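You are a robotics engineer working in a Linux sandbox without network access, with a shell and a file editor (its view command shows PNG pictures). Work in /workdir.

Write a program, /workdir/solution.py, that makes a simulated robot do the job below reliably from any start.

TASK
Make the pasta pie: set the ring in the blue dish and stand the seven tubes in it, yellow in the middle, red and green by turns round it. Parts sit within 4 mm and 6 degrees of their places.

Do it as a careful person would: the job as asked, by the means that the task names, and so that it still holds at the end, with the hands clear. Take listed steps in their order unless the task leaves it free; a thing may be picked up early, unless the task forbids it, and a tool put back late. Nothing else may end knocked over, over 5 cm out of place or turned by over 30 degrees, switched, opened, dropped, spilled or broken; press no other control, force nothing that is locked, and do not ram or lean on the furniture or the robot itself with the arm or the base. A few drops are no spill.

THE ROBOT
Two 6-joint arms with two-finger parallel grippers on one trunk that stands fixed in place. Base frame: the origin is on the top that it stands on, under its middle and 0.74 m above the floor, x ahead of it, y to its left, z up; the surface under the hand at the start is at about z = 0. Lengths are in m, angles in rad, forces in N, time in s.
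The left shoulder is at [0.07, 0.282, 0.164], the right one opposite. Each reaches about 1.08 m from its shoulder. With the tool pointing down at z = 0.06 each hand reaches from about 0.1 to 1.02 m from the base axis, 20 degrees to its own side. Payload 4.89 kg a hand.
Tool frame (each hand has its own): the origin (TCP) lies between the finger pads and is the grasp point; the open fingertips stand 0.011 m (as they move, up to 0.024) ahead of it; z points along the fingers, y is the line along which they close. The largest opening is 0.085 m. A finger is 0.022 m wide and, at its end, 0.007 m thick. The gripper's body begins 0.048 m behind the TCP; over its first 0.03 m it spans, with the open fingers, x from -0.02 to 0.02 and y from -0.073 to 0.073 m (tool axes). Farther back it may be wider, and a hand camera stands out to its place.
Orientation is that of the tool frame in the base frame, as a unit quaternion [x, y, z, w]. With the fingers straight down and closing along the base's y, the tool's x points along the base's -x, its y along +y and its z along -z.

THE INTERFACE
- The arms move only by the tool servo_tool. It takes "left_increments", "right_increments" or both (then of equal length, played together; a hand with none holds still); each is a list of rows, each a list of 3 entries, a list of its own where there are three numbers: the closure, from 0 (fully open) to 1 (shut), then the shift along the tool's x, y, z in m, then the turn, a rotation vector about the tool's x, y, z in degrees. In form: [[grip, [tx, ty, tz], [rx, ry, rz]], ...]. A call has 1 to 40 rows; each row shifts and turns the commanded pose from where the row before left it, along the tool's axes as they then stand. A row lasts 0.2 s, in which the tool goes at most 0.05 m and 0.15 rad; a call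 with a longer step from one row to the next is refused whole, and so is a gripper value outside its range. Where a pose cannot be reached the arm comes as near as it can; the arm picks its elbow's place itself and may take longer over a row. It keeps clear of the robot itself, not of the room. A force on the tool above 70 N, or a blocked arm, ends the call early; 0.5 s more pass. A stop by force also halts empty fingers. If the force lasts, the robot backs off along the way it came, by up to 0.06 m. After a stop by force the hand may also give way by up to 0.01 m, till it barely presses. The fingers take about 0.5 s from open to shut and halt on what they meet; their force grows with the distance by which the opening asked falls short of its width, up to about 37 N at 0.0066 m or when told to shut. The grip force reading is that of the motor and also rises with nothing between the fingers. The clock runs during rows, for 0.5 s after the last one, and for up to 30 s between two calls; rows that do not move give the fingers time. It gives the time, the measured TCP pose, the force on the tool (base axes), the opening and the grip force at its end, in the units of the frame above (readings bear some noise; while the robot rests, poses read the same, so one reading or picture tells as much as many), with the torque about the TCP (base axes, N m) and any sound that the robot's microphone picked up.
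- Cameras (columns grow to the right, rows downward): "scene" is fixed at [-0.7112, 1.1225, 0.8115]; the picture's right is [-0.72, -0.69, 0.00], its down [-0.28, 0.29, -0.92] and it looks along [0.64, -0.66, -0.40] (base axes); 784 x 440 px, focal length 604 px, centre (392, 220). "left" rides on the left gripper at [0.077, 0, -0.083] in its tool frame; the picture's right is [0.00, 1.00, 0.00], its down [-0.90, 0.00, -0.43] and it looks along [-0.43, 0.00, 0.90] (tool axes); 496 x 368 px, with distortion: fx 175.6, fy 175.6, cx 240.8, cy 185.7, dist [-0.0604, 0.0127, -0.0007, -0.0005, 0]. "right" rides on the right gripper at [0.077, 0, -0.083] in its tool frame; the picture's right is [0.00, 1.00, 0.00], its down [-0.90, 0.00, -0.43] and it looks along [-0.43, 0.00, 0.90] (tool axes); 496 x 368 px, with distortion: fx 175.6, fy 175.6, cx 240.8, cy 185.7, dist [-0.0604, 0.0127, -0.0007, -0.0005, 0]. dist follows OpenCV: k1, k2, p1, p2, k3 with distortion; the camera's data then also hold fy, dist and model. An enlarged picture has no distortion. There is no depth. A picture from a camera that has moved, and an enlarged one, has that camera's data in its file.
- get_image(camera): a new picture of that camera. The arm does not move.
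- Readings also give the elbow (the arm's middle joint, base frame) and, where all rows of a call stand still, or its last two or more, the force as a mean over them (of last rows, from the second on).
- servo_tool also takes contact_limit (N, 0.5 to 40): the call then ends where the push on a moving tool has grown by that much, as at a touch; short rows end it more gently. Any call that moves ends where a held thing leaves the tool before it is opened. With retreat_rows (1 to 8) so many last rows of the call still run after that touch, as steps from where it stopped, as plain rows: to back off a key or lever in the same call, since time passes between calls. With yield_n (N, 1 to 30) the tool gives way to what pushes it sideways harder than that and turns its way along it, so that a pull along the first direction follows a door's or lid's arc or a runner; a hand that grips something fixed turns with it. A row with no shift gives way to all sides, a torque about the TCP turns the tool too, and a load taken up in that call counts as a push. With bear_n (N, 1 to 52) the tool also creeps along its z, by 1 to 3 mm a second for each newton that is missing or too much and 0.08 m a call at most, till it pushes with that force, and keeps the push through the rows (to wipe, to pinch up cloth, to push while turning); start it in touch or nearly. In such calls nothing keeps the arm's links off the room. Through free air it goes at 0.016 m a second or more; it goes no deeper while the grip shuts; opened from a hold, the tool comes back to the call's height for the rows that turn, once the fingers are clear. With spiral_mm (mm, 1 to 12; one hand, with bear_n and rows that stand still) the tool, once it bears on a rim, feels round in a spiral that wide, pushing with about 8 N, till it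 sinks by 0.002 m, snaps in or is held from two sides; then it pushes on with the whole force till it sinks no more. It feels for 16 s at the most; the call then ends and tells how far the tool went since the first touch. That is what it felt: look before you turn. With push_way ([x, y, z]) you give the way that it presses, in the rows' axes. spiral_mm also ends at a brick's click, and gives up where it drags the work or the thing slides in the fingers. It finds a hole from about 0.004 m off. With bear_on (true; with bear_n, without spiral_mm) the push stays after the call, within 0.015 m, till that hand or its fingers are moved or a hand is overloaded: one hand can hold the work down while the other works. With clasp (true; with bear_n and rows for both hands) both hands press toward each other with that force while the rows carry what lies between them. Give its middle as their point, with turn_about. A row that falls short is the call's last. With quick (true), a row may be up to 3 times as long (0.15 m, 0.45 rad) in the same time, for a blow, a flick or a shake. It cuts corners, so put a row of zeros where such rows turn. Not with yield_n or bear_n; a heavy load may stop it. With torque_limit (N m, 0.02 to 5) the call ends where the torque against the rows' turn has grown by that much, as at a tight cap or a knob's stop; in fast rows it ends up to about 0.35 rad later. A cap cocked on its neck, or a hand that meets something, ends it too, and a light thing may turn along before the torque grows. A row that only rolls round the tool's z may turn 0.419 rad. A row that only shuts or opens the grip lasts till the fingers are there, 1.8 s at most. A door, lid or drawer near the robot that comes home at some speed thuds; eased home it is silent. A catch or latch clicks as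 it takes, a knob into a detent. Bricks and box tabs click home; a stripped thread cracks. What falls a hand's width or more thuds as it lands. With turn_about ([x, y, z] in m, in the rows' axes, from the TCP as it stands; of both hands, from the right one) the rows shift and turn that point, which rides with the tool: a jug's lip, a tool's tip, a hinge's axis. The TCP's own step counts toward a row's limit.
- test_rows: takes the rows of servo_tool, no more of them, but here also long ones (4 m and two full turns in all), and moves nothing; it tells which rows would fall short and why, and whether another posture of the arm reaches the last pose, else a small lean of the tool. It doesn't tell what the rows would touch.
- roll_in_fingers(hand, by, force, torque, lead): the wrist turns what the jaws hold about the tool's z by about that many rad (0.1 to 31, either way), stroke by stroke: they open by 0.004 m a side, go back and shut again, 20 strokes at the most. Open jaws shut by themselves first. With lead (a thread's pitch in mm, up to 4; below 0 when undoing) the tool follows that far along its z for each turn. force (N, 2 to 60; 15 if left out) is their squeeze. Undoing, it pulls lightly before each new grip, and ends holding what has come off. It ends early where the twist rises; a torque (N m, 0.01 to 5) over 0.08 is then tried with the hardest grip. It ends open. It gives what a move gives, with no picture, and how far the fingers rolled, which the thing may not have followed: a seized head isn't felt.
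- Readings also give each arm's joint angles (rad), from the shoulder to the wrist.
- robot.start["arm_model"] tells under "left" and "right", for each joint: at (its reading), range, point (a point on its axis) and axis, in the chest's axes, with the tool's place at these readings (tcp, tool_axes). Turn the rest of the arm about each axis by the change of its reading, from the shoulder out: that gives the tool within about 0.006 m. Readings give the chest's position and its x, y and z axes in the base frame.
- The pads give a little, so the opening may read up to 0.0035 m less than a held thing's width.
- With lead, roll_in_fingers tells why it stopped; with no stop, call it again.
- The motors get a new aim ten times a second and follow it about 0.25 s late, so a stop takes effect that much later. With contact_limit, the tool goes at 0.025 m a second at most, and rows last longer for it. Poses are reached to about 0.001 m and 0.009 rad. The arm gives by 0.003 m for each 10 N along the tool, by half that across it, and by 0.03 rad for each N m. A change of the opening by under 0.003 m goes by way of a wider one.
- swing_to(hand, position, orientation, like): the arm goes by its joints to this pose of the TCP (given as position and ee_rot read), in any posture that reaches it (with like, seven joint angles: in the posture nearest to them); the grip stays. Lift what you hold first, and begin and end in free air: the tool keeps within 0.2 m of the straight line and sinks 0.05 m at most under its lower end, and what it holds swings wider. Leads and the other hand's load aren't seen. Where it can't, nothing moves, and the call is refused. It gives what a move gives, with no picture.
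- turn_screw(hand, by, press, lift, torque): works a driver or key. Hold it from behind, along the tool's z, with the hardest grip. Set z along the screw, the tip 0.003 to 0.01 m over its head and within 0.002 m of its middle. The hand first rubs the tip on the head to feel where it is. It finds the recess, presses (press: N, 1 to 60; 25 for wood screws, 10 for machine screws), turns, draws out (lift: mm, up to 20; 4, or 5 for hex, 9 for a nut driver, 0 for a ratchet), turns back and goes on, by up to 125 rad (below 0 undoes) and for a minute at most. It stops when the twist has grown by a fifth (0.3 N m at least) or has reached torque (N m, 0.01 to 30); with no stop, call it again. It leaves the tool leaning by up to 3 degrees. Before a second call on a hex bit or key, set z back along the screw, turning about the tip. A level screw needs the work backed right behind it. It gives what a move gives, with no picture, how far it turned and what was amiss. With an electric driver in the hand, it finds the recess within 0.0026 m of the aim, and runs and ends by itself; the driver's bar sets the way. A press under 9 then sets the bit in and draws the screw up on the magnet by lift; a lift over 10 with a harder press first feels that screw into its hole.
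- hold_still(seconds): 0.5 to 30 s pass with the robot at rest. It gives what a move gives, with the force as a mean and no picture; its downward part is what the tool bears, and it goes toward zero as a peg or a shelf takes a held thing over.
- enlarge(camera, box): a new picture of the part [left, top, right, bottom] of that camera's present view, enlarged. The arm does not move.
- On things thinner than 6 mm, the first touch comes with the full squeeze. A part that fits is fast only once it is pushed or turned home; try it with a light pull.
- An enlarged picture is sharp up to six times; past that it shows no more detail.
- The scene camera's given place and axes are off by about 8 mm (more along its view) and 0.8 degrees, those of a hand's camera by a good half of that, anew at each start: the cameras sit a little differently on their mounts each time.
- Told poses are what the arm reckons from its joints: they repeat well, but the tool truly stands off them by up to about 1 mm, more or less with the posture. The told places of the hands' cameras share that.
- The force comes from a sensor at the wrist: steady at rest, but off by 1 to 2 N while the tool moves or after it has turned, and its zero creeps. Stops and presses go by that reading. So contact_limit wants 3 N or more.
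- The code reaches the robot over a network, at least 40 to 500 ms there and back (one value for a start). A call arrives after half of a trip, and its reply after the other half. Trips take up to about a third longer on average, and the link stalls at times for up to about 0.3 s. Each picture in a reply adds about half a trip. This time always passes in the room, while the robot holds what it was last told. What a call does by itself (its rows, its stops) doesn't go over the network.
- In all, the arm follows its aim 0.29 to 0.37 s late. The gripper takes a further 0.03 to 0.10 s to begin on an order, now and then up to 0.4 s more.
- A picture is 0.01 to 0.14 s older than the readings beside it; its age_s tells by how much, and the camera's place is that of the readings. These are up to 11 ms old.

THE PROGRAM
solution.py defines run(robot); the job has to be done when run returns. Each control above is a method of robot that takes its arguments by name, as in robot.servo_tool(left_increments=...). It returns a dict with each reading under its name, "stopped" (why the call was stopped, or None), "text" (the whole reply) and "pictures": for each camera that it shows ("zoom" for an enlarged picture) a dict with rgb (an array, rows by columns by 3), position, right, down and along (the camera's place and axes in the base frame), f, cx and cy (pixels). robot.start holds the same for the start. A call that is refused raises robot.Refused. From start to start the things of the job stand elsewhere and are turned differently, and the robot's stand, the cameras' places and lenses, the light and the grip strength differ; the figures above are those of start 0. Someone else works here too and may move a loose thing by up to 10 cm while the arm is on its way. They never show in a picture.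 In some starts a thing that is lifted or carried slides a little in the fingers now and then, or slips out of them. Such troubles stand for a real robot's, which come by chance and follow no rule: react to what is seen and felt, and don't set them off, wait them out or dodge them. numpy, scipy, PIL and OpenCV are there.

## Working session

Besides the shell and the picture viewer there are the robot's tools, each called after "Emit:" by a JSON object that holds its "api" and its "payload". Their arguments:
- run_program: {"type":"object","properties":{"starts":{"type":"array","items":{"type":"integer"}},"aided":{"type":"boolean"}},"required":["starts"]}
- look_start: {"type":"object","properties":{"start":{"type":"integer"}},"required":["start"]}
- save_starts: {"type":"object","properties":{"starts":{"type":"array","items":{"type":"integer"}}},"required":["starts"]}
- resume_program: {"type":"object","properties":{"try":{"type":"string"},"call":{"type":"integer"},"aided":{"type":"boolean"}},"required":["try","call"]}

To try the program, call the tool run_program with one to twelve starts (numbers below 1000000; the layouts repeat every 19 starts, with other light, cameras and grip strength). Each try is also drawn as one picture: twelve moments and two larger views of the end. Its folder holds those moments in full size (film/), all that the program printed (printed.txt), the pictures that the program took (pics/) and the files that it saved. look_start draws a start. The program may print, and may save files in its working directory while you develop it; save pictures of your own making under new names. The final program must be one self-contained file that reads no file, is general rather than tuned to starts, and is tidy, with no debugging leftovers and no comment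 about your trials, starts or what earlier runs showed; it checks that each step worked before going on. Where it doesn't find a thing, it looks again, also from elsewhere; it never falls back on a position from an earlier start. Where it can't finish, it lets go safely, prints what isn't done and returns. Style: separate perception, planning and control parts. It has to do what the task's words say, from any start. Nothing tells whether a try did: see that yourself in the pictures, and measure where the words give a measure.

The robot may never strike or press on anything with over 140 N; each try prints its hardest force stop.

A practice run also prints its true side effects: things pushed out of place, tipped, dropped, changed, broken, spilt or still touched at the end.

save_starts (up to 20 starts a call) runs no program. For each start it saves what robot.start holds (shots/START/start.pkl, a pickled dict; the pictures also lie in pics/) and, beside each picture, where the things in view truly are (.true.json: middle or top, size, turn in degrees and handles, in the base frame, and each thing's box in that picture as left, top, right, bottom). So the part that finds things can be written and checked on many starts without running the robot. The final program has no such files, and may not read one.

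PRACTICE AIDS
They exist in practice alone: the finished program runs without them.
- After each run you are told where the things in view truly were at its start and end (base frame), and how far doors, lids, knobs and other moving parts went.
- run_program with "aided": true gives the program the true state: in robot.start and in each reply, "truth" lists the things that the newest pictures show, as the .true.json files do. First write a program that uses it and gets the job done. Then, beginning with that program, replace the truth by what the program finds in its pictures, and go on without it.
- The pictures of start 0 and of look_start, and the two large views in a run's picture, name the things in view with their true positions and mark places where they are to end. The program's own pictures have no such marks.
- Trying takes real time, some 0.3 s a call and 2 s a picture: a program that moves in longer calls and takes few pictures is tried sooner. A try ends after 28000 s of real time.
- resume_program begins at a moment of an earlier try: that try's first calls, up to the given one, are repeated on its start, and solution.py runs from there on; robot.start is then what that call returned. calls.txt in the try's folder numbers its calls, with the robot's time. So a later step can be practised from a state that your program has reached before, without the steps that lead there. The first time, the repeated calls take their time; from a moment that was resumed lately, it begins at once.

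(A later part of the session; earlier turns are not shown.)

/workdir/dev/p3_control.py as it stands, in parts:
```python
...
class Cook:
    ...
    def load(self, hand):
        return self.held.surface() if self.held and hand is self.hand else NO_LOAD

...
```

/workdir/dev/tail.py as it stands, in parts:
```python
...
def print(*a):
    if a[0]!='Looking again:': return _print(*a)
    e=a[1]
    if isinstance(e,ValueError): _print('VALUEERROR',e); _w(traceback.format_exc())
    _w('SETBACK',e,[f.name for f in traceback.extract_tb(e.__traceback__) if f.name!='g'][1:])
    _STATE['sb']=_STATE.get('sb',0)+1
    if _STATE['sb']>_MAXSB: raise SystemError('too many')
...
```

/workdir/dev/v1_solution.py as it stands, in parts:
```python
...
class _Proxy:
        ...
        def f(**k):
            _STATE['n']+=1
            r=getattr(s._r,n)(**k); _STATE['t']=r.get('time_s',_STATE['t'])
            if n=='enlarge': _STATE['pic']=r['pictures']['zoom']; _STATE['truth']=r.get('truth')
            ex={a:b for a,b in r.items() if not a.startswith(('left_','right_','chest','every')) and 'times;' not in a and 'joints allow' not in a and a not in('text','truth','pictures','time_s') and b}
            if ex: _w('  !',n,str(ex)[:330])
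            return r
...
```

```bash
cd /workdir/dev; cp ../solution.py v5_solution.py; cat > chk.py <<'EOF'
import numpy as np,sys
def check(name,dish,ring,yaw,tubes):
    d=np.array(dish)
    P=lambda b:d+.031*np.array([np.cos(np.radians(b)),np.sin(np.radians(b))])
    cols="yrgrgrg"; pl={'y':[d],'g':[P(b) for b in(30,150,-90)],'r':[P(b) for b in(-30,90,-150)]}
    errs=[];used=set()
    for c,t in zip(cols,np.array(tubes).reshape(-1,2)/1000):
        e=[np.linalg.norm(t-p) for p in pl[c]];k=int(np.argmin(e));used.add((c,k));errs.append(e[k]*1000)
    rc=np.array(ring)/1000-.0063*np.array([np.cos(np.radians(yaw)),np.sin(np.radians(yaw))])
    print(name,"places",len(used),"worst tube %.1f mm"%max(errs),"ring %.1f mm"%(np.linalg.norm(rc-d)*1000),"yaw err",yaw+110)
if __name__=="__main__":
    check(400,(.355,-.089),(353,-95),-109,[355,-90,383,-105,382,-74,329,-105,327,-74,355,-58,355,-121])
    check(401,(.355,-.089),(353,-94),-110,[354,-89,353,-58,355,-120,382,-104,380,-73,329,-105,328,-74])
    check(402,(.255,-.089),(253,-95),-108,[255,-90,228,-104,280,-74,254,-57,229,-74,282,-104,254,-120])
    check(403,(.355,-.089),(353,-93),-110,[355,-87,383,-104,355,-120,328,-104,382,-72,355,-58,328,-73])
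    check(404,(.355,-.089),(353,-94),-110,[356,-88,382,-103,328,-73,354,-58,381,-73,327,-104,354,-118])
    check(405,(.355,-.089),(354,-94),-110,[356,-88,382,-104,328,-72,329,-103,382,-73,356,-58,354,-118])
    check(406,(.355,-.089),(353,-93),-109,[354,-87,382,-103,381,-73,328,-103,327,-73,355,-57,353,-119])
    check(407,(.355,-.089),(354,-94),-109,[355,-89,328,-104,381,-72,354,-58,329,-74,383,-104,355,-119])
    check(408,(.355,-.039),(353,-44),-110,[354,-38,328,-55,328,-23,382,-55,382,-24,356,-8,355,-70])
    check(409,(.355,.011),(353,5),-109,[354,13,354,43,356,-20,382,-3,381,27,328,-5,327,27])
    check(410,(.305,-.089),(304,-93),-111,[305,-88,333,-104,333,-73,305,-57,277,-73,277,-104,305,-119])
    check(411,(.255,-.039),(254,-44),-111,[256,-39,282,-55,282,-24,229,-53,229,-24,256,-8,254,-70])
EOF
python3 chk.py
```

```text
400 places 7 worst tube 1.3 mm ring 0.1 mm yaw err 1
401 places 7 worst tube 2.0 mm ring 0.9 mm yaw err 0
402 places 7 worst tube 1.9 mm ring 0.1 mm yaw err 2
403 places 7 worst tube 2.0 mm ring 1.9 mm yaw err 0
404 places 7 worst tube 2.2 mm ring 0.9 mm yaw err 0
405 places 7 worst tube 2.2 mm ring 1.5 mm yaw err 0
406 places 7 worst tube 2.2 mm ring 2.0 mm yaw err 1
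407 places 7 worst tube 1.7 mm ring 1.4 mm yaw err 1
408 places 7 worst tube 1.4 mm ring 0.9 mm yaw err 0
409 places 7 worst tube 2.2 mm ring 0.1 mm yaw err 1
410 places 7 worst tube 1.3 mm ring 2.3 mm yaw err -1
411 places 7 worst tube 1.7 mm ring 1.5 mm yaw err -1
```

View /workdir/runs/038_start403/film.png

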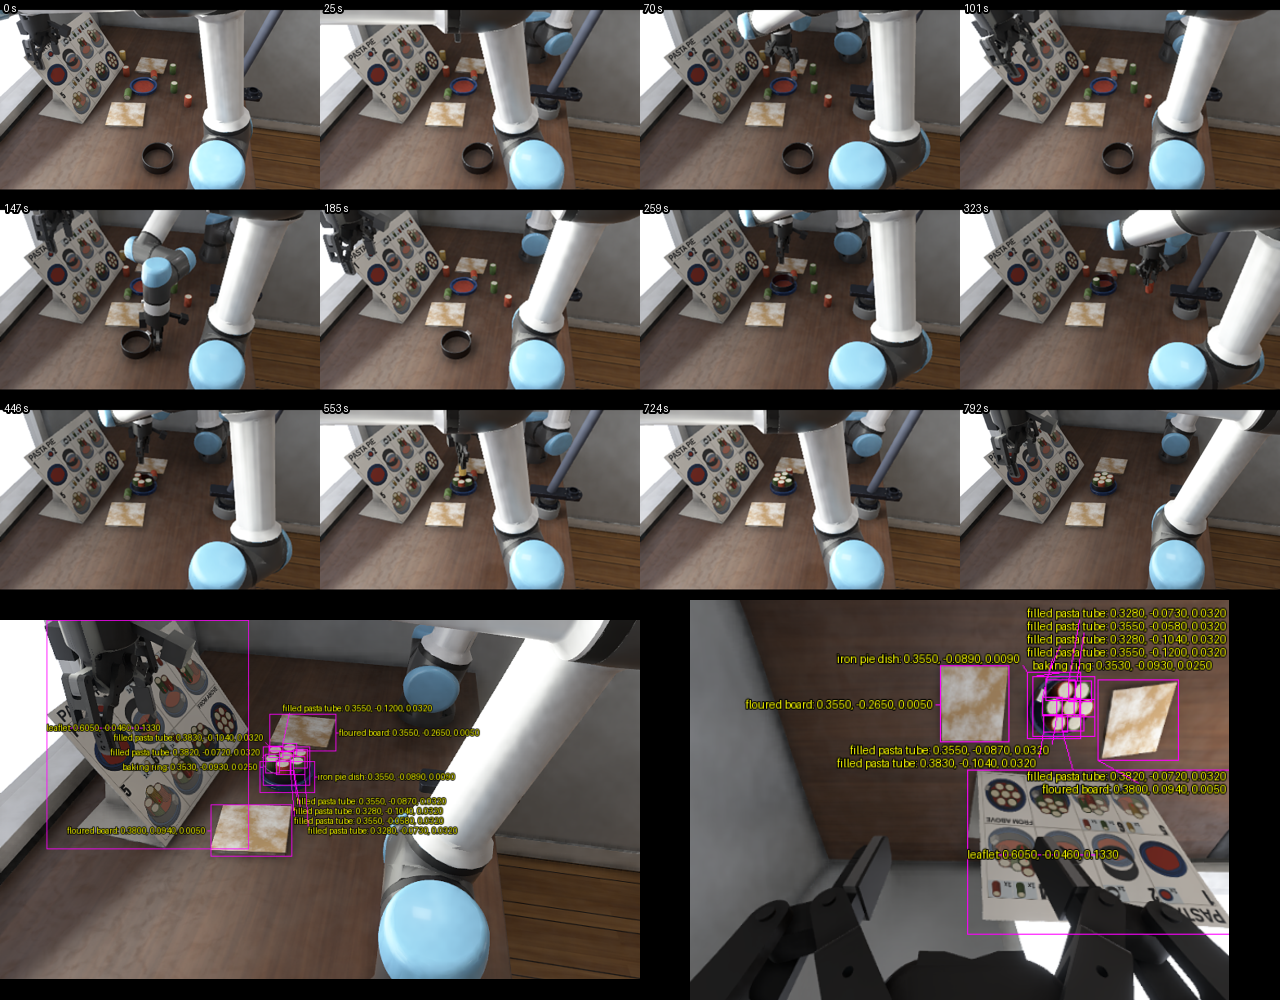

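```bash
cd /workdir; ls runs/038_start403; head -c 1500 runs/038_start403/calls.txt; echo; for s in 400 401 402 403 404 405 406 407 408 409 410 411; do echo == $s; grep -n -i -E "thud|slip|left the|leaves|sound|stopped|refus|drop" runs/038_start$s/calls.txt | cut -c1-220 | head -20; done
```

```text
calls.txt
film
film.png
pics
printed.txt
solution.py
1 1.5 s servo_tool
2 2.9 s servo_tool
3 3.0 s test_rows
4 5.6 s servo_tool
5 5.7 s enlarge
6 5.9 s enlarge
7 6.1 s test_rows
8 8.5 s servo_tool
9 8.7 s enlarge
10 8.9 s enlarge
11 9.2 s test_rows
12 12.5 s servo_tool
13 12.6 s enlarge
14 12.8 s enlarge
15 13.1 s test_rows
16 16.5 s servo_tool
17 16.6 s enlarge
18 16.9 s enlarge
19 17.9 s test_rows
20 21.1 s servo_tool
21 21.2 s test_rows
22 24.8 s servo_tool
23 24.9 s enlarge
24 25.1 s test_rows
25 26.9 s servo_tool
26 27.0 s enlarge
27 27.3 s test_rows
28 29.6 s servo_tool
29 29.8 s enlarge
30 30.0 s test_rows
31 35.6 s servo_tool
32 35.7 s enlarge
33 36.0 s test_rows
34 44.7 s servo_tool
35 44.9 s enlarge
36 45.1 s test_rows
37 50.0 s servo_tool
38 50.2 s enlarge
39 50.5 s test_rows
40 54.9 s servo_tool
41 55.0 s test_rows
42 60.2 s servo_tool
43 60.3 s enlarge
44 60.5 s test_rows
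45 62.3 s servo_tool
46 62.4 s enlarge
47 62.6 s test_rows
48 64.4 s servo_tool
49 64.5 s enlarge
50 64.8 s test_rows
51 70.1 s servo_tool
52 70.2 s enlarge
53 70.4 s test_rows
54 79.2 s servo_tool
55 79.4 s enlarge
56 79.6 s test_rows
57 84.6 s servo_tool
58 84.7 s enlarge
59 85.0 s test_rows
60 86.3 s servo_tool
61 86.6 s enlarge
62 86.8 s test_rows
63 88.1 s servo_tool
64 88.3 s enlarge
65 89.0 s test_rows
66 92.8 s servo_tool
67 92.9 s enlarge
68 93.1 s enlarge
69 93.3 s test_rows
70 96.7 s servo_tool
71 96.8 s enlarge
72 97.0 s enlarge
73 97.3 s test_rows
74 100.6 s servo_tool
75 100.8 s enlarge
76 101.0 s enlarge
77 101.2 s test_rows
78 104.
== 400
== 401
== 402
== 403
== 404
== 405
== 406
== 407
== 408
== 409
== 410
== 411
```

```bash
cd /workdir; grep -n "^# Control" solution.py; sed -n '/^# Control/,$p' solution.py | head -420
```

```text
1422:# Control
# Control
# =============================================================================

MOST_ROUNDS, MOST_SETBACKS, MOST_SETBACKS_IN_A_ROW, MOST_NUDGES = 150, 30, 8, 20

# Where the left hand stands to look over the table, as (x, y, z, pitch); the right one mirrors it.
# The first two cover the table, and the others are visited while something is still missing.
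LOOKOUTS = ((0.40, 0.20, 0.36, -6), (0.44, 0.30, 0.36, 18), (0.30, 0.12, 0.25, 35), (0.46, 0.34, 0.36, -18))
LOOKOUT_BOXES = ([0, 0, 300, 222], [196, 0, 496, 222])

# Views of the dish that calibrate the left hand's camera, as (y from the dish, z, yaw).
CALIBRATION = ((0.0, 0.26, 0), (0.07, 0.14, 0), (-0.07, 0.14, 0), (0.0, 0.12, -110), (0.0, 0.12, 100), (0.0, 0.12, 0))

# Pairs of views into the dish, as (y from the dish, yaw).
PIE_VIEWS = (((0.03, 0), (-0.03, 0)), ((0.0, 90), (0.0, -90)))


class Setback(Exception):
    """A step did not work out. The next round looks again and goes on from what it finds."""


class Hand:
    """One arm with its gripper and camera."""

    def __init__(self, robot, side):
        self.robot, self.side, self.sign = robot, side, 1 if side == "left" else -1
        self.reading = robot.start
        self.arm = Arm(robot.start["arm_model"][side], np.array(robot.start["chest position"]))
        self.aim, self.opening = self.pose, FULL_OPENING  # as last commanded
        self.misses = []  # poses of the grasps that came to nothing
        self.lens = robot.start["pictures"][side]
        self.camera = np.linalg.inv(self.pose) @ make_pose(
            self.lens["position"], np.c_[self.lens["right"], self.lens["down"], self.lens["along"]])
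        self.mount, self.sauce_hue = np.zeros(6), None  # of its camera, once calibrated

    @property
    def pose(self):
        return make_pose(self.reading[self.side + "_position"],
                         Rotation.from_quat(self.reading[self.side + "_ee_rot"]).as_matrix())

    @property
    def width(self):
        return self.reading[self.side + "_width"]

    def rows(self, poses):
        grip = float(np.clip(1 - self.opening / FULL_OPENING, 0, 1))
        return {self.side + "_increments": [[grip, within(a, b[:3, 3]).tolist(), (turn_between(a, b) / DEG).tolist()]
                                            for a, b in zip([self.aim, *poses], poses)]}

    def can_follow(self, route, end):
        stride = len(route) // 38 + 1
        try:
            return "every row is in reach" in self.robot.test_rows(**self.rows(route[::-stride][::-1] + [end]))
        except self.robot.Refused:
            return False

    def follow(self, poses, step=0.045, **options):
        """Move through these poses and come to rest. Returns why it was stopped, or None."""
        poses = [pose for a, b in zip([self.aim, *poses], poses) for pose in steps(a, b, step, 0.13)]
        poses += poses[-1:] * (3 if len(poses) > 4 and not options else 1)
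        for first in range(0, len(poses), 40):
            part = poses[first:first + 40]
            self.reading = self.robot.servo_tool(**self.rows(part), **options)
            self.aim = part[-1]
            if self.reading["stopped"]:
                break
        short, askew = np.linalg.norm([self.pose[:3, 3] - self.aim[:3, 3], turn_between(self.aim, self.pose)], axis=1)
        # The arm sticks and slips about its aim, so a small miss only counts in part.
        self.aim = between(self.aim, self.pose, 0.25 if short < 0.002 and askew < DEG else 1.0)
        return self.reading["stopped"] or ("the arm fell short" if short > 0.006 else None)

    def move(self, poses, **options):
        stopped = self.follow(poses, **options)
        if stopped:
            raise Setback(stopped)

    def feel_to(self, pose, step, force=4):
        """Go toward a pose until something is touched. Returns how far the tool stays above it."""
        self.follow([pose], step, contact_limit=force)
        return self.pose[2, 3] - pose[2, 3]

    def set_opening(self, opening):
        if opening != self.opening:
            self.opening = opening
            self.follow([self.aim])

    def look(self, box):
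        picture = self.robot.enlarge(camera=self.side, box=box)["pictures"]["zoom"]
        gripper = [place(self.pose, lattice(*part)) for part in hand_boxes(self.width)[:7]]
        return View(picture, self.mount).without(gripper)

    def look_at(self, point, radius):
        """An enlarged view of what lies within a radius of a point."""
        *across, depth = within(self.pose @ self.camera, point)
        slope = np.array(across) / depth
        spread, (k1, k2) = slope @ slope, self.lens["dist"][:2]
        middle = [self.lens["cx"], self.lens["cy"]] + self.lens["f"] * slope * (1 + k1 * spread + k2 * spread ** 2)
        size = np.array(self.lens["rgb"].shape[1::-1])
        half = np.minimum(self.lens["f"] * radius / depth * np.sqrt(1 + spread) * size / size[1], size / 2)
        middle = np.clip(middle, half, size - half)
        return self.look(np.r_[middle - half, middle + half].astype(int).tolist())


class Cook:
    """Makes the pie, one hand at a time."""

    def __init__(self, robot):
        self.hands = [Hand(robot, "left"), Hand(robot, "right")]
        self.hand = self.hands[0]  # the one at work
        self.setbacks = (Setback, robot.Refused, ValueError)  # the last: a fit that has nothing to go by
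        self.scene = Scene()
        self.dish_known = self.table_known = False
        self.pie_seen_by = None  # the hand that has seen the pie as it is now
        self.held = self.grasp = None  # what the hand holds, in the tool frame, and how it was taken
        self.spots_used = []  # where things have been set down
        self.setbacks_in_a_row = self.nudges = 0

    # --- Getting about ---

    def other(self, hand):
        return self.hands[hand is self.hands[0]]

    def planner(self, hand, but=None, room_at=None):
        """A planner for this hand; with `room_at`, for when the other one has made room at that spot."""
        other = self.other(hand)
        pose = other.pose if room_at is None else rest_pose(self.scene, other.arm, room_at)
        return Planner(self.scene, hand.arm, other.arm, pose, but)

    def load(self, hand):
        return self.held.surface() if self.held and hand is self.hand else NO_LOAD

    def go(self, hand, goal):
        if np.allclose(hand.pose, goal, atol=0.01):
            return
        for route in self.planner(hand).routes(hand.aim, goal, max(hand.width, hand.opening), self.load(hand)):
            if hand.can_follow(route, goal):
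                hand.move(route)
                return
        raise Setback("there is no clear way for the arm")

    def over_dish(self, aside=0.0, height=HOVER_HEIGHT + 0.01, yaw=0.0):
        return make_pose(self.scene.dish + [0.0, aside, height], pointing_down(yaw))

    def use(self, hand, spot=None):
        """Make this the hand at work, with the other one out of its way."""
        other = self.other(hand)
        rest = rest_pose(self.scene, other.arm, self.scene.dish if spot is None else spot)
        if hand.sign * hand.pose[1, 3] < -0.15 and not np.allclose(other.pose, rest, atol=0.01):
            self.go(hand, self.over_dish())
        self.go(other, rest)
        self.hand = hand

    def approach(self, visits):
        """Go above the first of these visits that the arm can make, and return it."""
        for visit in itertools.islice(visits, 160):
            if self.hand.can_follow(visit.route, visit.pose):
                self.hand.move(visit.route)
                return visit
        raise Setback("the hand has no room there")

    def rise(self):
        """Go straight up from among the things, and on into freer air if it is tight there."""
        hand = self.hand
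        if hand.aim[2, 3] < HOVER_HEIGHT - 0.005:
            hand.follow(steps(hand.aim, shifted(hand.aim, UP * 0.016), 0.008, 1) + [hover_over(hand.aim)])
        for way in self.planner(hand).ways_out(hand.aim, self.load(hand)):
            if hand.can_follow(way, way[-1]):
                hand.follow(way)
                break

    # --- Looking ---

    def survey(self):
        """Look over the table, from further places while something is missing or setbacks keep coming."""
        views, calibrated = [], all(hand.mount.any() for hand in self.hands)
        dish, dish_leeway = self.scene.dish, 0.02 if self.dish_known else 0.0
        least = np.clip(self.setbacks_in_a_row, 2, len(LOOKOUTS))
        for count, (x, y, z, pitch) in enumerate(LOOKOUTS, 1):
            for hand in (self.hand, self.other(self.hand)):
                with suppress(Setback):
                    if count > 2 and self.scene.dish is not None:
                        self.use(hand)
                    hand.opening = FULL_OPENING
                    self.go(hand, make_pose([x, y * hand.sign, z], pointing_down(0.0, pitch * DEG)))
                views += [hand.look(box) for box in LOOKOUT_BOXES]
            if count >= least and read_table(views, self.scene, dish_leeway, dish_only=not calibrated):
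                break
        if self.scene.dish is None:
            raise Setback("the dish was not found")
        if self.scene.dish is not dish:
            self.pie_seen_by = None
        self.dish_known, self.table_known = True, calibrated

    def calibrate(self, hand):
        """Find how the hand's camera sits on its mount, from views of the dish."""
        self.use(hand)
        views = []
        for aside, height, yaw in CALIBRATION:
            self.go(hand, self.over_dish(aside * hand.sign, height, yaw * hand.sign * DEG))
            views.append(hand.look_at(self.scene.dish + UP * DISH_HEIGHT, 0.08))
        dish, mount, share = fit_dish(views, self.scene.dish, calibrate=True)
        if share < 0.4:
            self.dish_known = False
            raise Setback("the views of the dish do not agree")
        self.scene.dish, hand.mount = dish, mount
        hand.sauce_hue = find_sauce_hue(views, self.scene)

    def check_dish(self, views, leeway):
        """Where these close views show the dish, provided that it has not been moved."""
        dish, _, share = fit_dish(views, self.scene.dish)
        if share < 0.15 or level_gap(dish, self.scene.dish) > leeway:
            self.dish_known = False
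            raise Setback("the dish is not where it was")
        return dish

    def inspect_pie(self, hand):
        """Look into the dish from two places, and from two more if a tube is astray or may be hidden."""
        self.use(hand)
        hand.opening, views = FULL_OPENING, []
        for places in PIE_VIEWS:
            for aside, yaw in places:
                self.go(hand, self.over_dish(aside, yaw=yaw * DEG))
                views.append(hand.look_at(self.scene.dish + UP * 0.035, 0.07))
            move_dish(self.scene, self.check_dish(views, 0.015))
            read_pie(views, self.scene, hand.sauce_hue)
            if not strays(self.scene, NUDGE_FROM) and (all_tubes_found(self.scene) or not self.scene.in_dish):
                break
        self.pie_seen_by = hand

    def look_closely(self, thing):
        """From above a thing, place it and its neighbours anew, and return it."""
        if thing in self.scene.in_dish:
            return thing
        radii = (0.09,) if isinstance(thing, Ring) else (0.045, 0.09)  # in glare, only a tight view shows a tube's lip
        hand, views = self.hand, [self.hand.look_at(thing.centre, radius) for radius in radii]
        self.table_known &= read_near(views, self.scene, thing.centre)
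        if isinstance(thing, Ring):
            with suppress(Setback):
                self.go(hand, shifted(hand.aim, (thing.centre - hand.aim[:3, 3]) * [1, 1, 0]))
                views.append(hand.look_at(thing.centre, 0.09))
            thing = self.scene.ring = fit_ring(views, self.scene, thing.centre, 0.012)
        else:
            alike = [tube for tube in self.scene.loose
                     if tube.colour == thing.colour and level_gap(tube.centre, thing.centre) < 0.03]
            thing = min(alike, key=lambda tube: level_gap(tube.centre, thing.centre), default=None)
        if thing is None:
            raise Setback("the thing is not where it was")
        return thing

    def look_at_held(self):
        """See how the held thing sits in the fingers now, and that the dish is still below."""
        self.check_hold()
        hand, thing = self.hand, self.held.moved(self.hand.pose)
        if isinstance(thing, Ring):
            thing, _ = fit_rim([hand.look_at(thing.top, 0.068)], thing, 0.008, (1, 0, 1, 0, 1, 0), hand.pose)
        else:
            thing = fit_held_tube(hand.look_at(thing.top, 0.028), thing, hand.pose)
        if thing is None:
            raise Setback("the thing does not sit in the fingers as it should")
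        self.held = thing.moved(np.linalg.inv(hand.pose))
        self.check_dish([hand.look_at(self.scene.dish + UP * DISH_HEIGHT, 0.075)], 0.003)

    # --- Handling ---

    def choose(self, things):
        """The thing among these that is easiest to take, and the hand for it; None if none can be taken."""
        choices = []
        for thing, hand in itertools.product(things, self.hands):
            if grasp := next(self.planner(hand, thing, thing.centre).pick_ups(hand.aim, thing, hand.misses), None):
                choices.append((grasp.cost + 0.4 * (hand is not self.hand), thing, hand))
        return min(choices, key=lambda choice: choice[0])[1:] if choices else None

    def take(self, thing, hand):
        hand.misses.append(make_pose(thing.centre))
        self.use(hand, thing.centre)
        hand.opening = FULL_OPENING
        hand.misses[-1] = self.approach(self.planner(hand, thing).pick_ups(hand.aim, thing, hand.misses[:-1])).pose
        thing = self.look_closely(thing)
        grasp = self.approach(self.planner(hand, thing).pick_ups(hand.aim, thing, hand.misses[:-1]))
        if level_gap(thing.centre, self.scene.dish) < 2 * DISH_RADIUS:
            self.pie_seen_by = None
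        hand.set_opening(grasp.opening)
        for height, step, force in ((0.025, 0.005, 6), (0.0, 0.003, 5)):
            if hand.feel_to(shifted(grasp.pose, UP * height), step, force) > 0.004:
                raise Setback("the fingers met something on the way down")
        hand.set_opening(max(grasp.width - 0.008, 0.0))
        self.held, self.grasp = thing.moved(np.linalg.inv(grasp.pose)), grasp
        self.check_hold()
        hand.misses.pop()
        self.setbacks_in_a_row = 0
        forget(self.scene, thing)
        self.rise()
        self.check_hold()

    def holds(self):
        return self.held is not None and -0.0025 < self.hand.width - self.grasp.width < 0.003

    def check_hold(self):
        if not self.holds():
            raise Setback("the fingers do not hold what they should")

    def release(self, play):
        """Open the fingers by this much and rise."""
        self.hand.set_opening(min(self.hand.width + play, FULL_OPENING))
        self.held = None
        self.rise()

    def set_down(self):
        """Set the held thing down on a free spot of the table, upright if the grasp allows."""
        hand = self.hand
        visit = self.approach(self.planner(hand).set_downs(hand.aim, self.held, self.grasp.rest_pitch, self.spots_used))
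        self.spots_used.append(visit.pose[:3, 3])
        self.check_hold()
        short = hand.feel_to(shifted(visit.pose, UP * 0.015), 0.005, 6)
        self.check_hold()
        if short > 0.003:
            raise Setback("the spot is not free")
        hand.feel_to(shifted(visit.pose, UP * -0.006), 0.0015)
        self.check_hold()
        remember(self.scene, self.held.moved(hand.pose))
        self.release(0.016)

    def set_ring(self, ring, hand):
        """Take the ring and set it in the dish as the leaflet shows it, or on the table if it was taken aslant."""
        def seat():
            return (make_pose(self.scene.dish + UP * DISH_FLOOR, turn(UP * CLASP_BEARING))
                    @ np.linalg.inv(self.held.pose))

        self.take(ring, hand)
        if self.grasp.rest_pitch != 0:
            self.set_down()
            return
        self.pie_seen_by = None
        self.go(hand, hover_over(seat()))
        self.look_at_held()
        for aside in (np.zeros(3), *heading(round_about(6)[[0, 3, 1, 4, 2, 5]]) * 0.0015):
            hand.move([shifted(seat(), aside + UP * (0.012 if aside.any() else 0.022))])
            short = hand.feel_to(shifted(seat(), aside - UP * 0.003), 0.0015)
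            self.check_hold()
            if short < 0.007:
                remember(self.scene, self.held.moved(hand.pose))
                self.release(0.01)
                return
            hand.move([shifted(hand.aim, UP * 0.003)])
        raise Setback("the ring caught on the dish")

    def put_aside(self, things):
        """Set the first of these things that can be taken on a free spot. Returns whether there was one."""
        for thing in things:
            if choice := self.choose([thing]):
                self.take(*choice)
                self.set_down()
                return True
        return False

    def stand_in_pie(self, tube, hand, slot):
        """Take a tube and stand it in the slot of this number, or on the table if it could only be taken aslant."""
        self.take(tube, hand)
        if abs(self.held.axis[2]) < 0.99 or not tube.upright:
            self.set_down()
            return
        self.pie_seen_by = None
        way = way_into(self.scene, slots(self.scene)[slot][1])
        wishes = insertions(self.held, way[-1], round_about(36))
        pose = self.approach(self.planner(hand).visits(hand.aim, wishes, self.held.surface())).pose
        for _ in range(3):
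            self.look_at_held()
            if self.insert(way, np.arctan2(-pose[1, 0], -pose[0, 0])):
                self.release(RELEASE_OPENING - hand.width)
                return
            self.rise()
        raise Setback("the tube caught on its way in")

    def insert(self, way, yaw):
        """Lower the held tube along its way by feel. Returns whether it went in."""
        hand = self.hand
        visit = next(self.planner(hand).visits(hand.aim, insertions(self.held, way[-1], [yaw])), None)
        if visit is None:
            raise Setback("the hand has no room there")
        past_tubes, past_ring = (holding_upright(self.held, centre, yaw) for centre in way[:2])
        hand.move([shifted(past_tubes, UP * (TUBE_LENGTH + height)) for height in (0.009, 0.005)])
        for pose, height in ((past_tubes, RING_HEIGHT + 0.007), (past_ring, RING_HEIGHT + 0.003),
                             (past_ring, RING_HEIGHT - 0.006)):
            if hand.feel_to(shifted(pose, UP * height), 0.0015) > 0.003:
                return False
        hand.feel_to(visit.pose, 0.002, 5)
        self.check_hold()
        return place(hand.pose, self.held.centre)[2] - way[-1][2] < TUBE_BITE + 0.006

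    def nudge(self, tube):
        """Slide a tube of the pie toward its place, with the shut fingertips bearing lightly on its top."""
        hand, shift = self.hand, correction(self.scene, tube)
        self.nudges += 1
        above = self.approach(self.planner(hand).visits(hand.aim, touches(tube.top + UP * 0.005, shift))).pose
        self.pie_seen_by = None
        hand.set_opening(0.0)
        if (hand.feel_to(above, 0.004, 6) > 0.003
                or not 0.001 < hand.feel_to(shifted(above, UP * -0.008), 0.0006) < 0.005):
            raise Setback("the tube's top is not where it was")
        slack = unit(shift) * 0.0008  # by which the arm lags under the drag
        hand.move([hand.aim] * 4 + [shifted(hand.aim, shift + slack)], step=0.0005, bear_n=5)
        self.rise()

    def let_go(self):
        """After a setback: put down what the hand still holds, and leave it open and raised."""
        self.table_known = False
        if self.held is not None:
            self.pie_seen_by = None
        for put_down in (self.set_down, self.put_back):
            if self.holds():
                with suppress(*self.setbacks):
                    self.rise()
                    put_down()
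        if self.holds():
            self.hand.feel_to(shifted(self.hand.aim, UP * -self.held.moved(self.hand.aim).surface()[:, 2].min()), 0.003)
        self.release(0.013 if self.held else 0.0)

    def put_back(self):
        self.go(self.hand, hover_over(self.grasp.pose))
        self.hand.feel_to(self.grasp.pose, 0.003)
```

```bash
cd /workdir; sed -n '/def put_back/,$p' solution.py; cat dev/mz.py; ls runs/038_start403/pics | grep png | tr '\n' ' ' | cut -c1-600; echo; grep -n "" runs/038_start403/calls.txt | awk '{print $2,$4}' | awk '{c=substr($2,1,1); printf "%s%s ", (c=="e"? int($1):""), c}'; echo; echo;  grep -n "" runs/038_start406/calls.txt | awk '{print $2,$4}' | awk '{c=substr($2,1,1); printf "%s%s ", (c=="e"? int($1):""), c}'
```

```text
    def put_back(self):
        self.go(self.hand, hover_over(self.grasp.pose))
        self.hand.feel_to(self.grasp.pose, 0.003)
        self.release(0.013)

    # --- The job ---

    def next_step(self):
        """Do the next thing that the pie lacks. Returns whether the pie was found complete."""
        scene = self.scene
        if not self.dish_known:
            self.survey()
        for hand in self.hands[::-1]:
            if not hand.mount.any():
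                self.calibrate(hand)
        if self.pie_seen_by is None:
            self.inspect_pie(self.hand)
        may_nudge = self.nudges < MOST_NUDGES
        wrong = strays(scene, NUDGE_UP_TO if may_nudge else TOLERANCE)
        untidy = strays(scene, NUDGE_FROM if may_nudge else TOLERANCE)
        if not (undone(scene) or untidy):
            return True
        if not self.table_known:
            self.survey()
        elif wrong:
            if not self.put_aside(wrong + in_the_way(scene, wrong[0])):
                raise Setback("a tube that is wrong in the dish cannot be taken out")
        elif untidy:
            self.nudge(max(untidy, key=lambda tube: np.linalg.norm(correction(scene, tube))))
        elif not ring_is_set(scene):
            self.add_ring()
        else:
            self.add_tube()
        return False

    def add_ring(self):
        if self.scene.ring is None or not (choice := self.choose([self.scene.ring])):
            raise Setback("the ring is not to be had")
        if self.pie_seen_by is choice[1]:
            self.set_ring(*choice)
        else:
            self.inspect_pie(choice[1])

    def add_tube(self):
        for slot in empty_slots(self.scene):
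            if choice := self.choose([tube for tube in self.scene.loose if tube.colour == RECIPE[slot][0]]):
                break
        else:
            self.pie_seen_by = None
            raise Setback("the missing tubes are not to be had")
        tube, hand = choice
        if self.pie_seen_by is hand or not tube.upright:
            self.stand_in_pie(tube, hand, slot)
        else:
            self.inspect_pie(hand)

    def make_pie(self):
        for hand in self.hands:
            hand.follow([shifted(hand.aim, UP * max(SAFE_HEIGHT - hand.aim[2, 3], 0.0))])
        done, setbacks = False, 0
        for _ in range(MOST_ROUNDS):
            try:
                done = self.next_step()
            except self.setbacks as setback:
                print("Looking again:", setback)
                self.let_go()
                setbacks, self.setbacks_in_a_row = setbacks + 1, self.setbacks_in_a_row + 1
            if done or setbacks >= MOST_SETBACKS or self.setbacks_in_a_row >= MOST_SETBACKS_IN_A_ROW:
                break
        for hand in (self.hand, self.other(self.hand)):
            with suppress(*self.setbacks):
                self.go(hand, make_pose([0.44, 0.3 * hand.sign, SAFE_HEIGHT], pointing_down()))
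        print("The pasta pie is made." if done else "Not done: " + "; ".join(undone(self.scene) or ["the last check"]))


def run(robot):
    Cook(robot).make_pie()
import sys,glob,cv2,numpy as np
ims=[]
for a in sys.argv[1:]:
    r,ks=a.split(':'); F=sorted(glob.glob('/workdir/runs/%s/pics/*zoom.png'%r),key=lambda f:int(f.split('/')[-1].split('_')[0]))
    for k in ks.split(','):
        im=cv2.resize(cv2.imread(F[int(k)-1 if int(k)>0 else int(k)]),(330,245)); cv2.putText(im,r[9:]+':'+k,(4,16),0,.55,(0,255,255),2); ims.append(im)
while len(ims)%4: ims.append(ims[0]*0)
cv2.imwrite('/workdir/dev/mz.png',np.vstack([np.hstack(ims[i:i+4]) for i in range(0,len(ims),4)]))
000_left.png 000_right.png 000_scene.png 006_zoom.png 007_zoom.png 010_zoom.png 011_zoom.png 015_zoom.png 016_zoom.png 019_zoom.png 020_zoom.png 027_zoom.png 030_zoom.png 033_zoom.png 038_zoom.png 042_zoom.png 046_zoom.png 052_zoom.png 055_zoom.png 058_zoom.png 062_zoom.png 066_zoom.png 070_zoom.png 073_zoom.png 076_zoom.png 080_zoom.png 081_zoom.png 084_zoom.png 085_zoom.png 089_zoom.png 090_zoom.png 093_zoom.png 094_zoom.png 101_zoom.png 104_zoom.png 111_zoom.png 114_zoom.png 132_zoom.png 135_zoom.png 139_zoom.png 140_zoom.png 143_zoom.png 144_zoom.png 148_zoom.png 149_zoom.png 152_zoom.png 

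s s t s 5e 5e t s 8e 8e t s 12e 12e t s 16e 16e t s t s 24e t s 27e t s 29e t s 35e t s 44e t s 50e t s t s 60e t s 62e t s 64e t s 70e t s 79e t s 84e t s 86e t s 88e t s 92e 93e t s 96e 97e t s 100e 101e t s 104e 104e t s t s 116e t s 117e t s t s 131e t s 132e t s s s s s s s t s t s t s 161e t s 162e t s 166e 167e t s 171e 171e t s 175e 175e t s 178e 179e t s t s 193e t s 195e t s s s s s s t s 217e 217e s s s s t s t s 232e t s 234e t s t s 250e t s 252e t s 262e 262e t s s s s s s t s 278e 278e s s s s s s s t s 297e t s 298e t s 309e 309e t s s s s s s t s 326e 326e s s s s s s s t s 346e t s 348e t s 357e 357e t s s s s s s t s 373e 374e s s s s s s s t s 392e t s 393e t s t s 405e 406e t s s s s s s t s 422e 422e s s s s s s s t s t s 442e t s 444e t s t s 456e t s 458e t s 467e 467e t s s s s s s s t s 489e t s 490e t s 496e t s 504e t s 510e 511e t s 515e 515e t s 518e 519e t s 522e 523e t s t s 536e 536e t s s s s s s t s 553e 553e s s s s s s s t s 570e t s 572e t s 582e 582e t s s s s s s t s s s s s t s 624e t s 626e t s 633e 634e t s s s s s s t s 650e 650e s s s s s s s t s 669e t s 671e t s 679e 680e t s s s s s s s t s 702e t s 704e t s 709e t s 717e t s 724e 724e t s 728e 728e t s 732e 732e t s 736e 736e t s t s 748e 749e t s s s s s s t s 766e 766e s s s s s s s t s 783e t s 785e t s t s 

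s s t s 7e 7e t s 12e 12e t s 17e 17e t s 22e 22e t s t s 32e t s 35e t s 38e t s 45e t s 55e t s 61e t s t s 72e t s 75e t s 79e t s 86e t s 96e t s 102e t s 105e t s 107e t s 113e 113e t s 118e 118e t s 123e 124e t s 128e 129e t s t s 142e t s 145e t s t s 159e t s 162e t s s s s s s t s 189e 190e s s s s t s t s 208e t s 211e t s 222e 223e t s s s s s s t s 240e 241e s s s s s s s t s 262e t s 265e t s 275e 276e t s s s s s s t s 296e 297e s s s s s s s t s 319e t s 322e t s 331e 331e t s s s s s s t s 350e 350e s s s s s s s t s 370e t s 373e t s t s 388e t s 390e t s 400e 400e t s s s s s s s t s 422e t s 424e t s 429e 430e t s 435e 435e t s 440e 440e t s 445e 446e t s t s 461e 462e t s s s s s s t s 479e 480e s s s s s s s t s 500e t s 502e t s t s 513e 513e t s s s s s s t s 532e 532e s s s s s s s t s t s 556e t s 559e t s t s 573e t s 576e t s 583e 584e t s s s s s s t s 605e 606e s s s s s s s t s 628e t s 631e t s 640e 641e t s s s s s s t s s s s s t s 693e 694e t s s s s s s t s 713e 713e s s s s s s s t s 734e t s 736e t s t s 
```

```bash
cd /workdir; python3 - <<'EOF'
for s,ts in ((403,[467,536,679,748]),(406,[400,461])):
    k=0;out=[]
    for l in open(f'runs/038_start{s}/calls.txt'):
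        p=l.split()
        if p[3]=='enlarge':
            k+=1
            if any(abs(float(p[1])-t-.5)<1.2 for t in ts): out.append((k,p[1]))
    print(s,out,k)
EOF
```

```text
403 [(79, '467.4'), (80, '467.6'), (93, '536.0'), (94, '536.2'), (109, '679.9'), (110, '680.1'), (123, '748.9'), (124, '749.1')] 128
406 [(59, '400.1'), (60, '400.6'), (71, '461.4'), (72, '462.0')] 98
```

```bash
cd /workdir/dev; python3 mz.py 038_start403:80,94,110,124 038_start406:60,72,-1 038_start403:-1; python3 - <<'EOF'
import glob,json
for r,ks in (('038_start403',[80,94,110,124]),('038_start406',[60,72])):
    F=sorted(glob.glob('/workdir/runs/%s/pics/*zoom.png'%r),key=lambda f:int(f.split('/')[-1].split('_')[0]))
    for k in ks:
        j=json.load(open(F[k-1][:-4]+'.json')); print(r,k,{a:j[a] for a in j if a in('position','along')})
EOF
```

```text
038_start403 80 {'position': [0.514, -0.2256, 0.2187], 'along': [0.0019, -0.4327, -0.9016]}
038_start403 94 {'position': [0.4848, -0.3762, 0.2184], 'along': [0.1109, 0.4115, -0.9046]}
038_start403 110 {'position': [0.3242, -0.1746, 0.2469], 'along': [-0.0448, 0.1544, -0.987]}
038_start403 124 {'position': [0.3451, -0.2441, 0.2179], 'along': [-0.0018, 0.4282, -0.9036]}
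038_start406 60 {'position': [0.1526, 0.0014, 0.2181], 'along': [0.2181, -0.375, -0.901]}
038_start406 72 {'position': [0.1687, 0.0039, 0.2185], 'along': [0.4116, -0.1108, -0.9047]}
```

View /workdir/dev/mz.png

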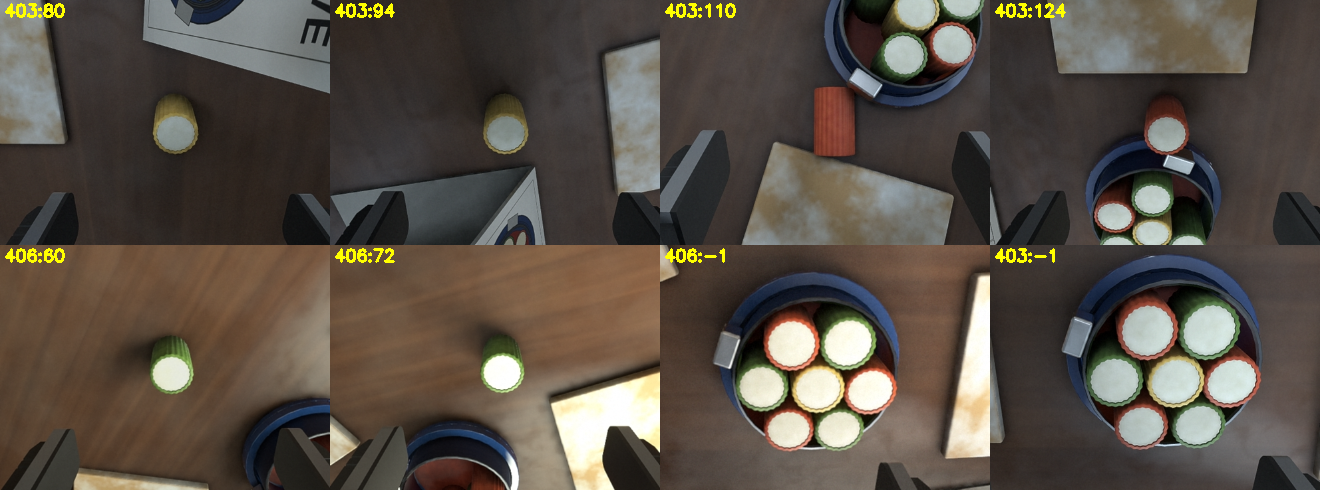

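```bash
cd /workdir; python3 - <<'EOF'
for s,ts in ((403,[132,262,467,536,680]),(406,[331,400])):
    L=[l.split() for l in open(f'runs/038_start{s}/calls.txt')]
    for t in ts:
        i=max(k for k,p in enumerate(L) if p[3]=='enlarge' and float(p[1])<t+1.5)
        print(s,t,[(L[k][3][0],round(float(L[k][1])-float(L[k-1][1]),1)) for k in range(i+1,i+11)])
EOF
```

```text
403 132 [('t', 0.9), ('s', 5.5), ('s', 1.6), ('s', 3.8), ('s', 2.8), ('s', 1.5), ('s', 1.4), ('s', 1.7), ('t', 0.2), ('s', 3.3)]
403 262 [('t', 1.3), ('s', 1.1), ('s', 1.4), ('s', 2.9), ('s', 2.8), ('s', 1.3), ('s', 1.9), ('t', 0.3), ('s', 2.3), ('e', 0.1)]
403 467 [('t', 1.3), ('s', 1.2), ('s', 1.3), ('s', 3.0), ('s', 2.7), ('s', 2.4), ('s', 2.6), ('s', 1.4), ('t', 0.1), ('s', 5.4)]
403 536 [('t', 1.4), ('s', 1.2), ('s', 1.4), ('s', 2.9), ('s', 2.8), ('s', 1.4), ('s', 1.7), ('t', 0.3), ('s', 4.2), ('e', 0.1)]
403 680 [('t', 2.1), ('s', 2.4), ('s', 1.4), ('s', 4.3), ('s', 2.7), ('s', 1.4), ('s', 1.8), ('s', 1.3), ('t', 0.2), ('s', 4.5)]
406 331 [('t', 1.5), ('s', 1.4), ('s', 1.7), ('s', 2.8), ('s', 3.1), ('s', 1.6), ('s', 2.1), ('t', 0.5), ('s', 3.4), ('e', 0.4)]
406 400 [('t', 1.7), ('s', 1.4), ('s', 1.7), ('s', 3.2), ('s', 3.1), ('s', 1.6), ('s', 1.7), ('s', 2.0), ('t', 0.4), ('s', 4.3)]
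```

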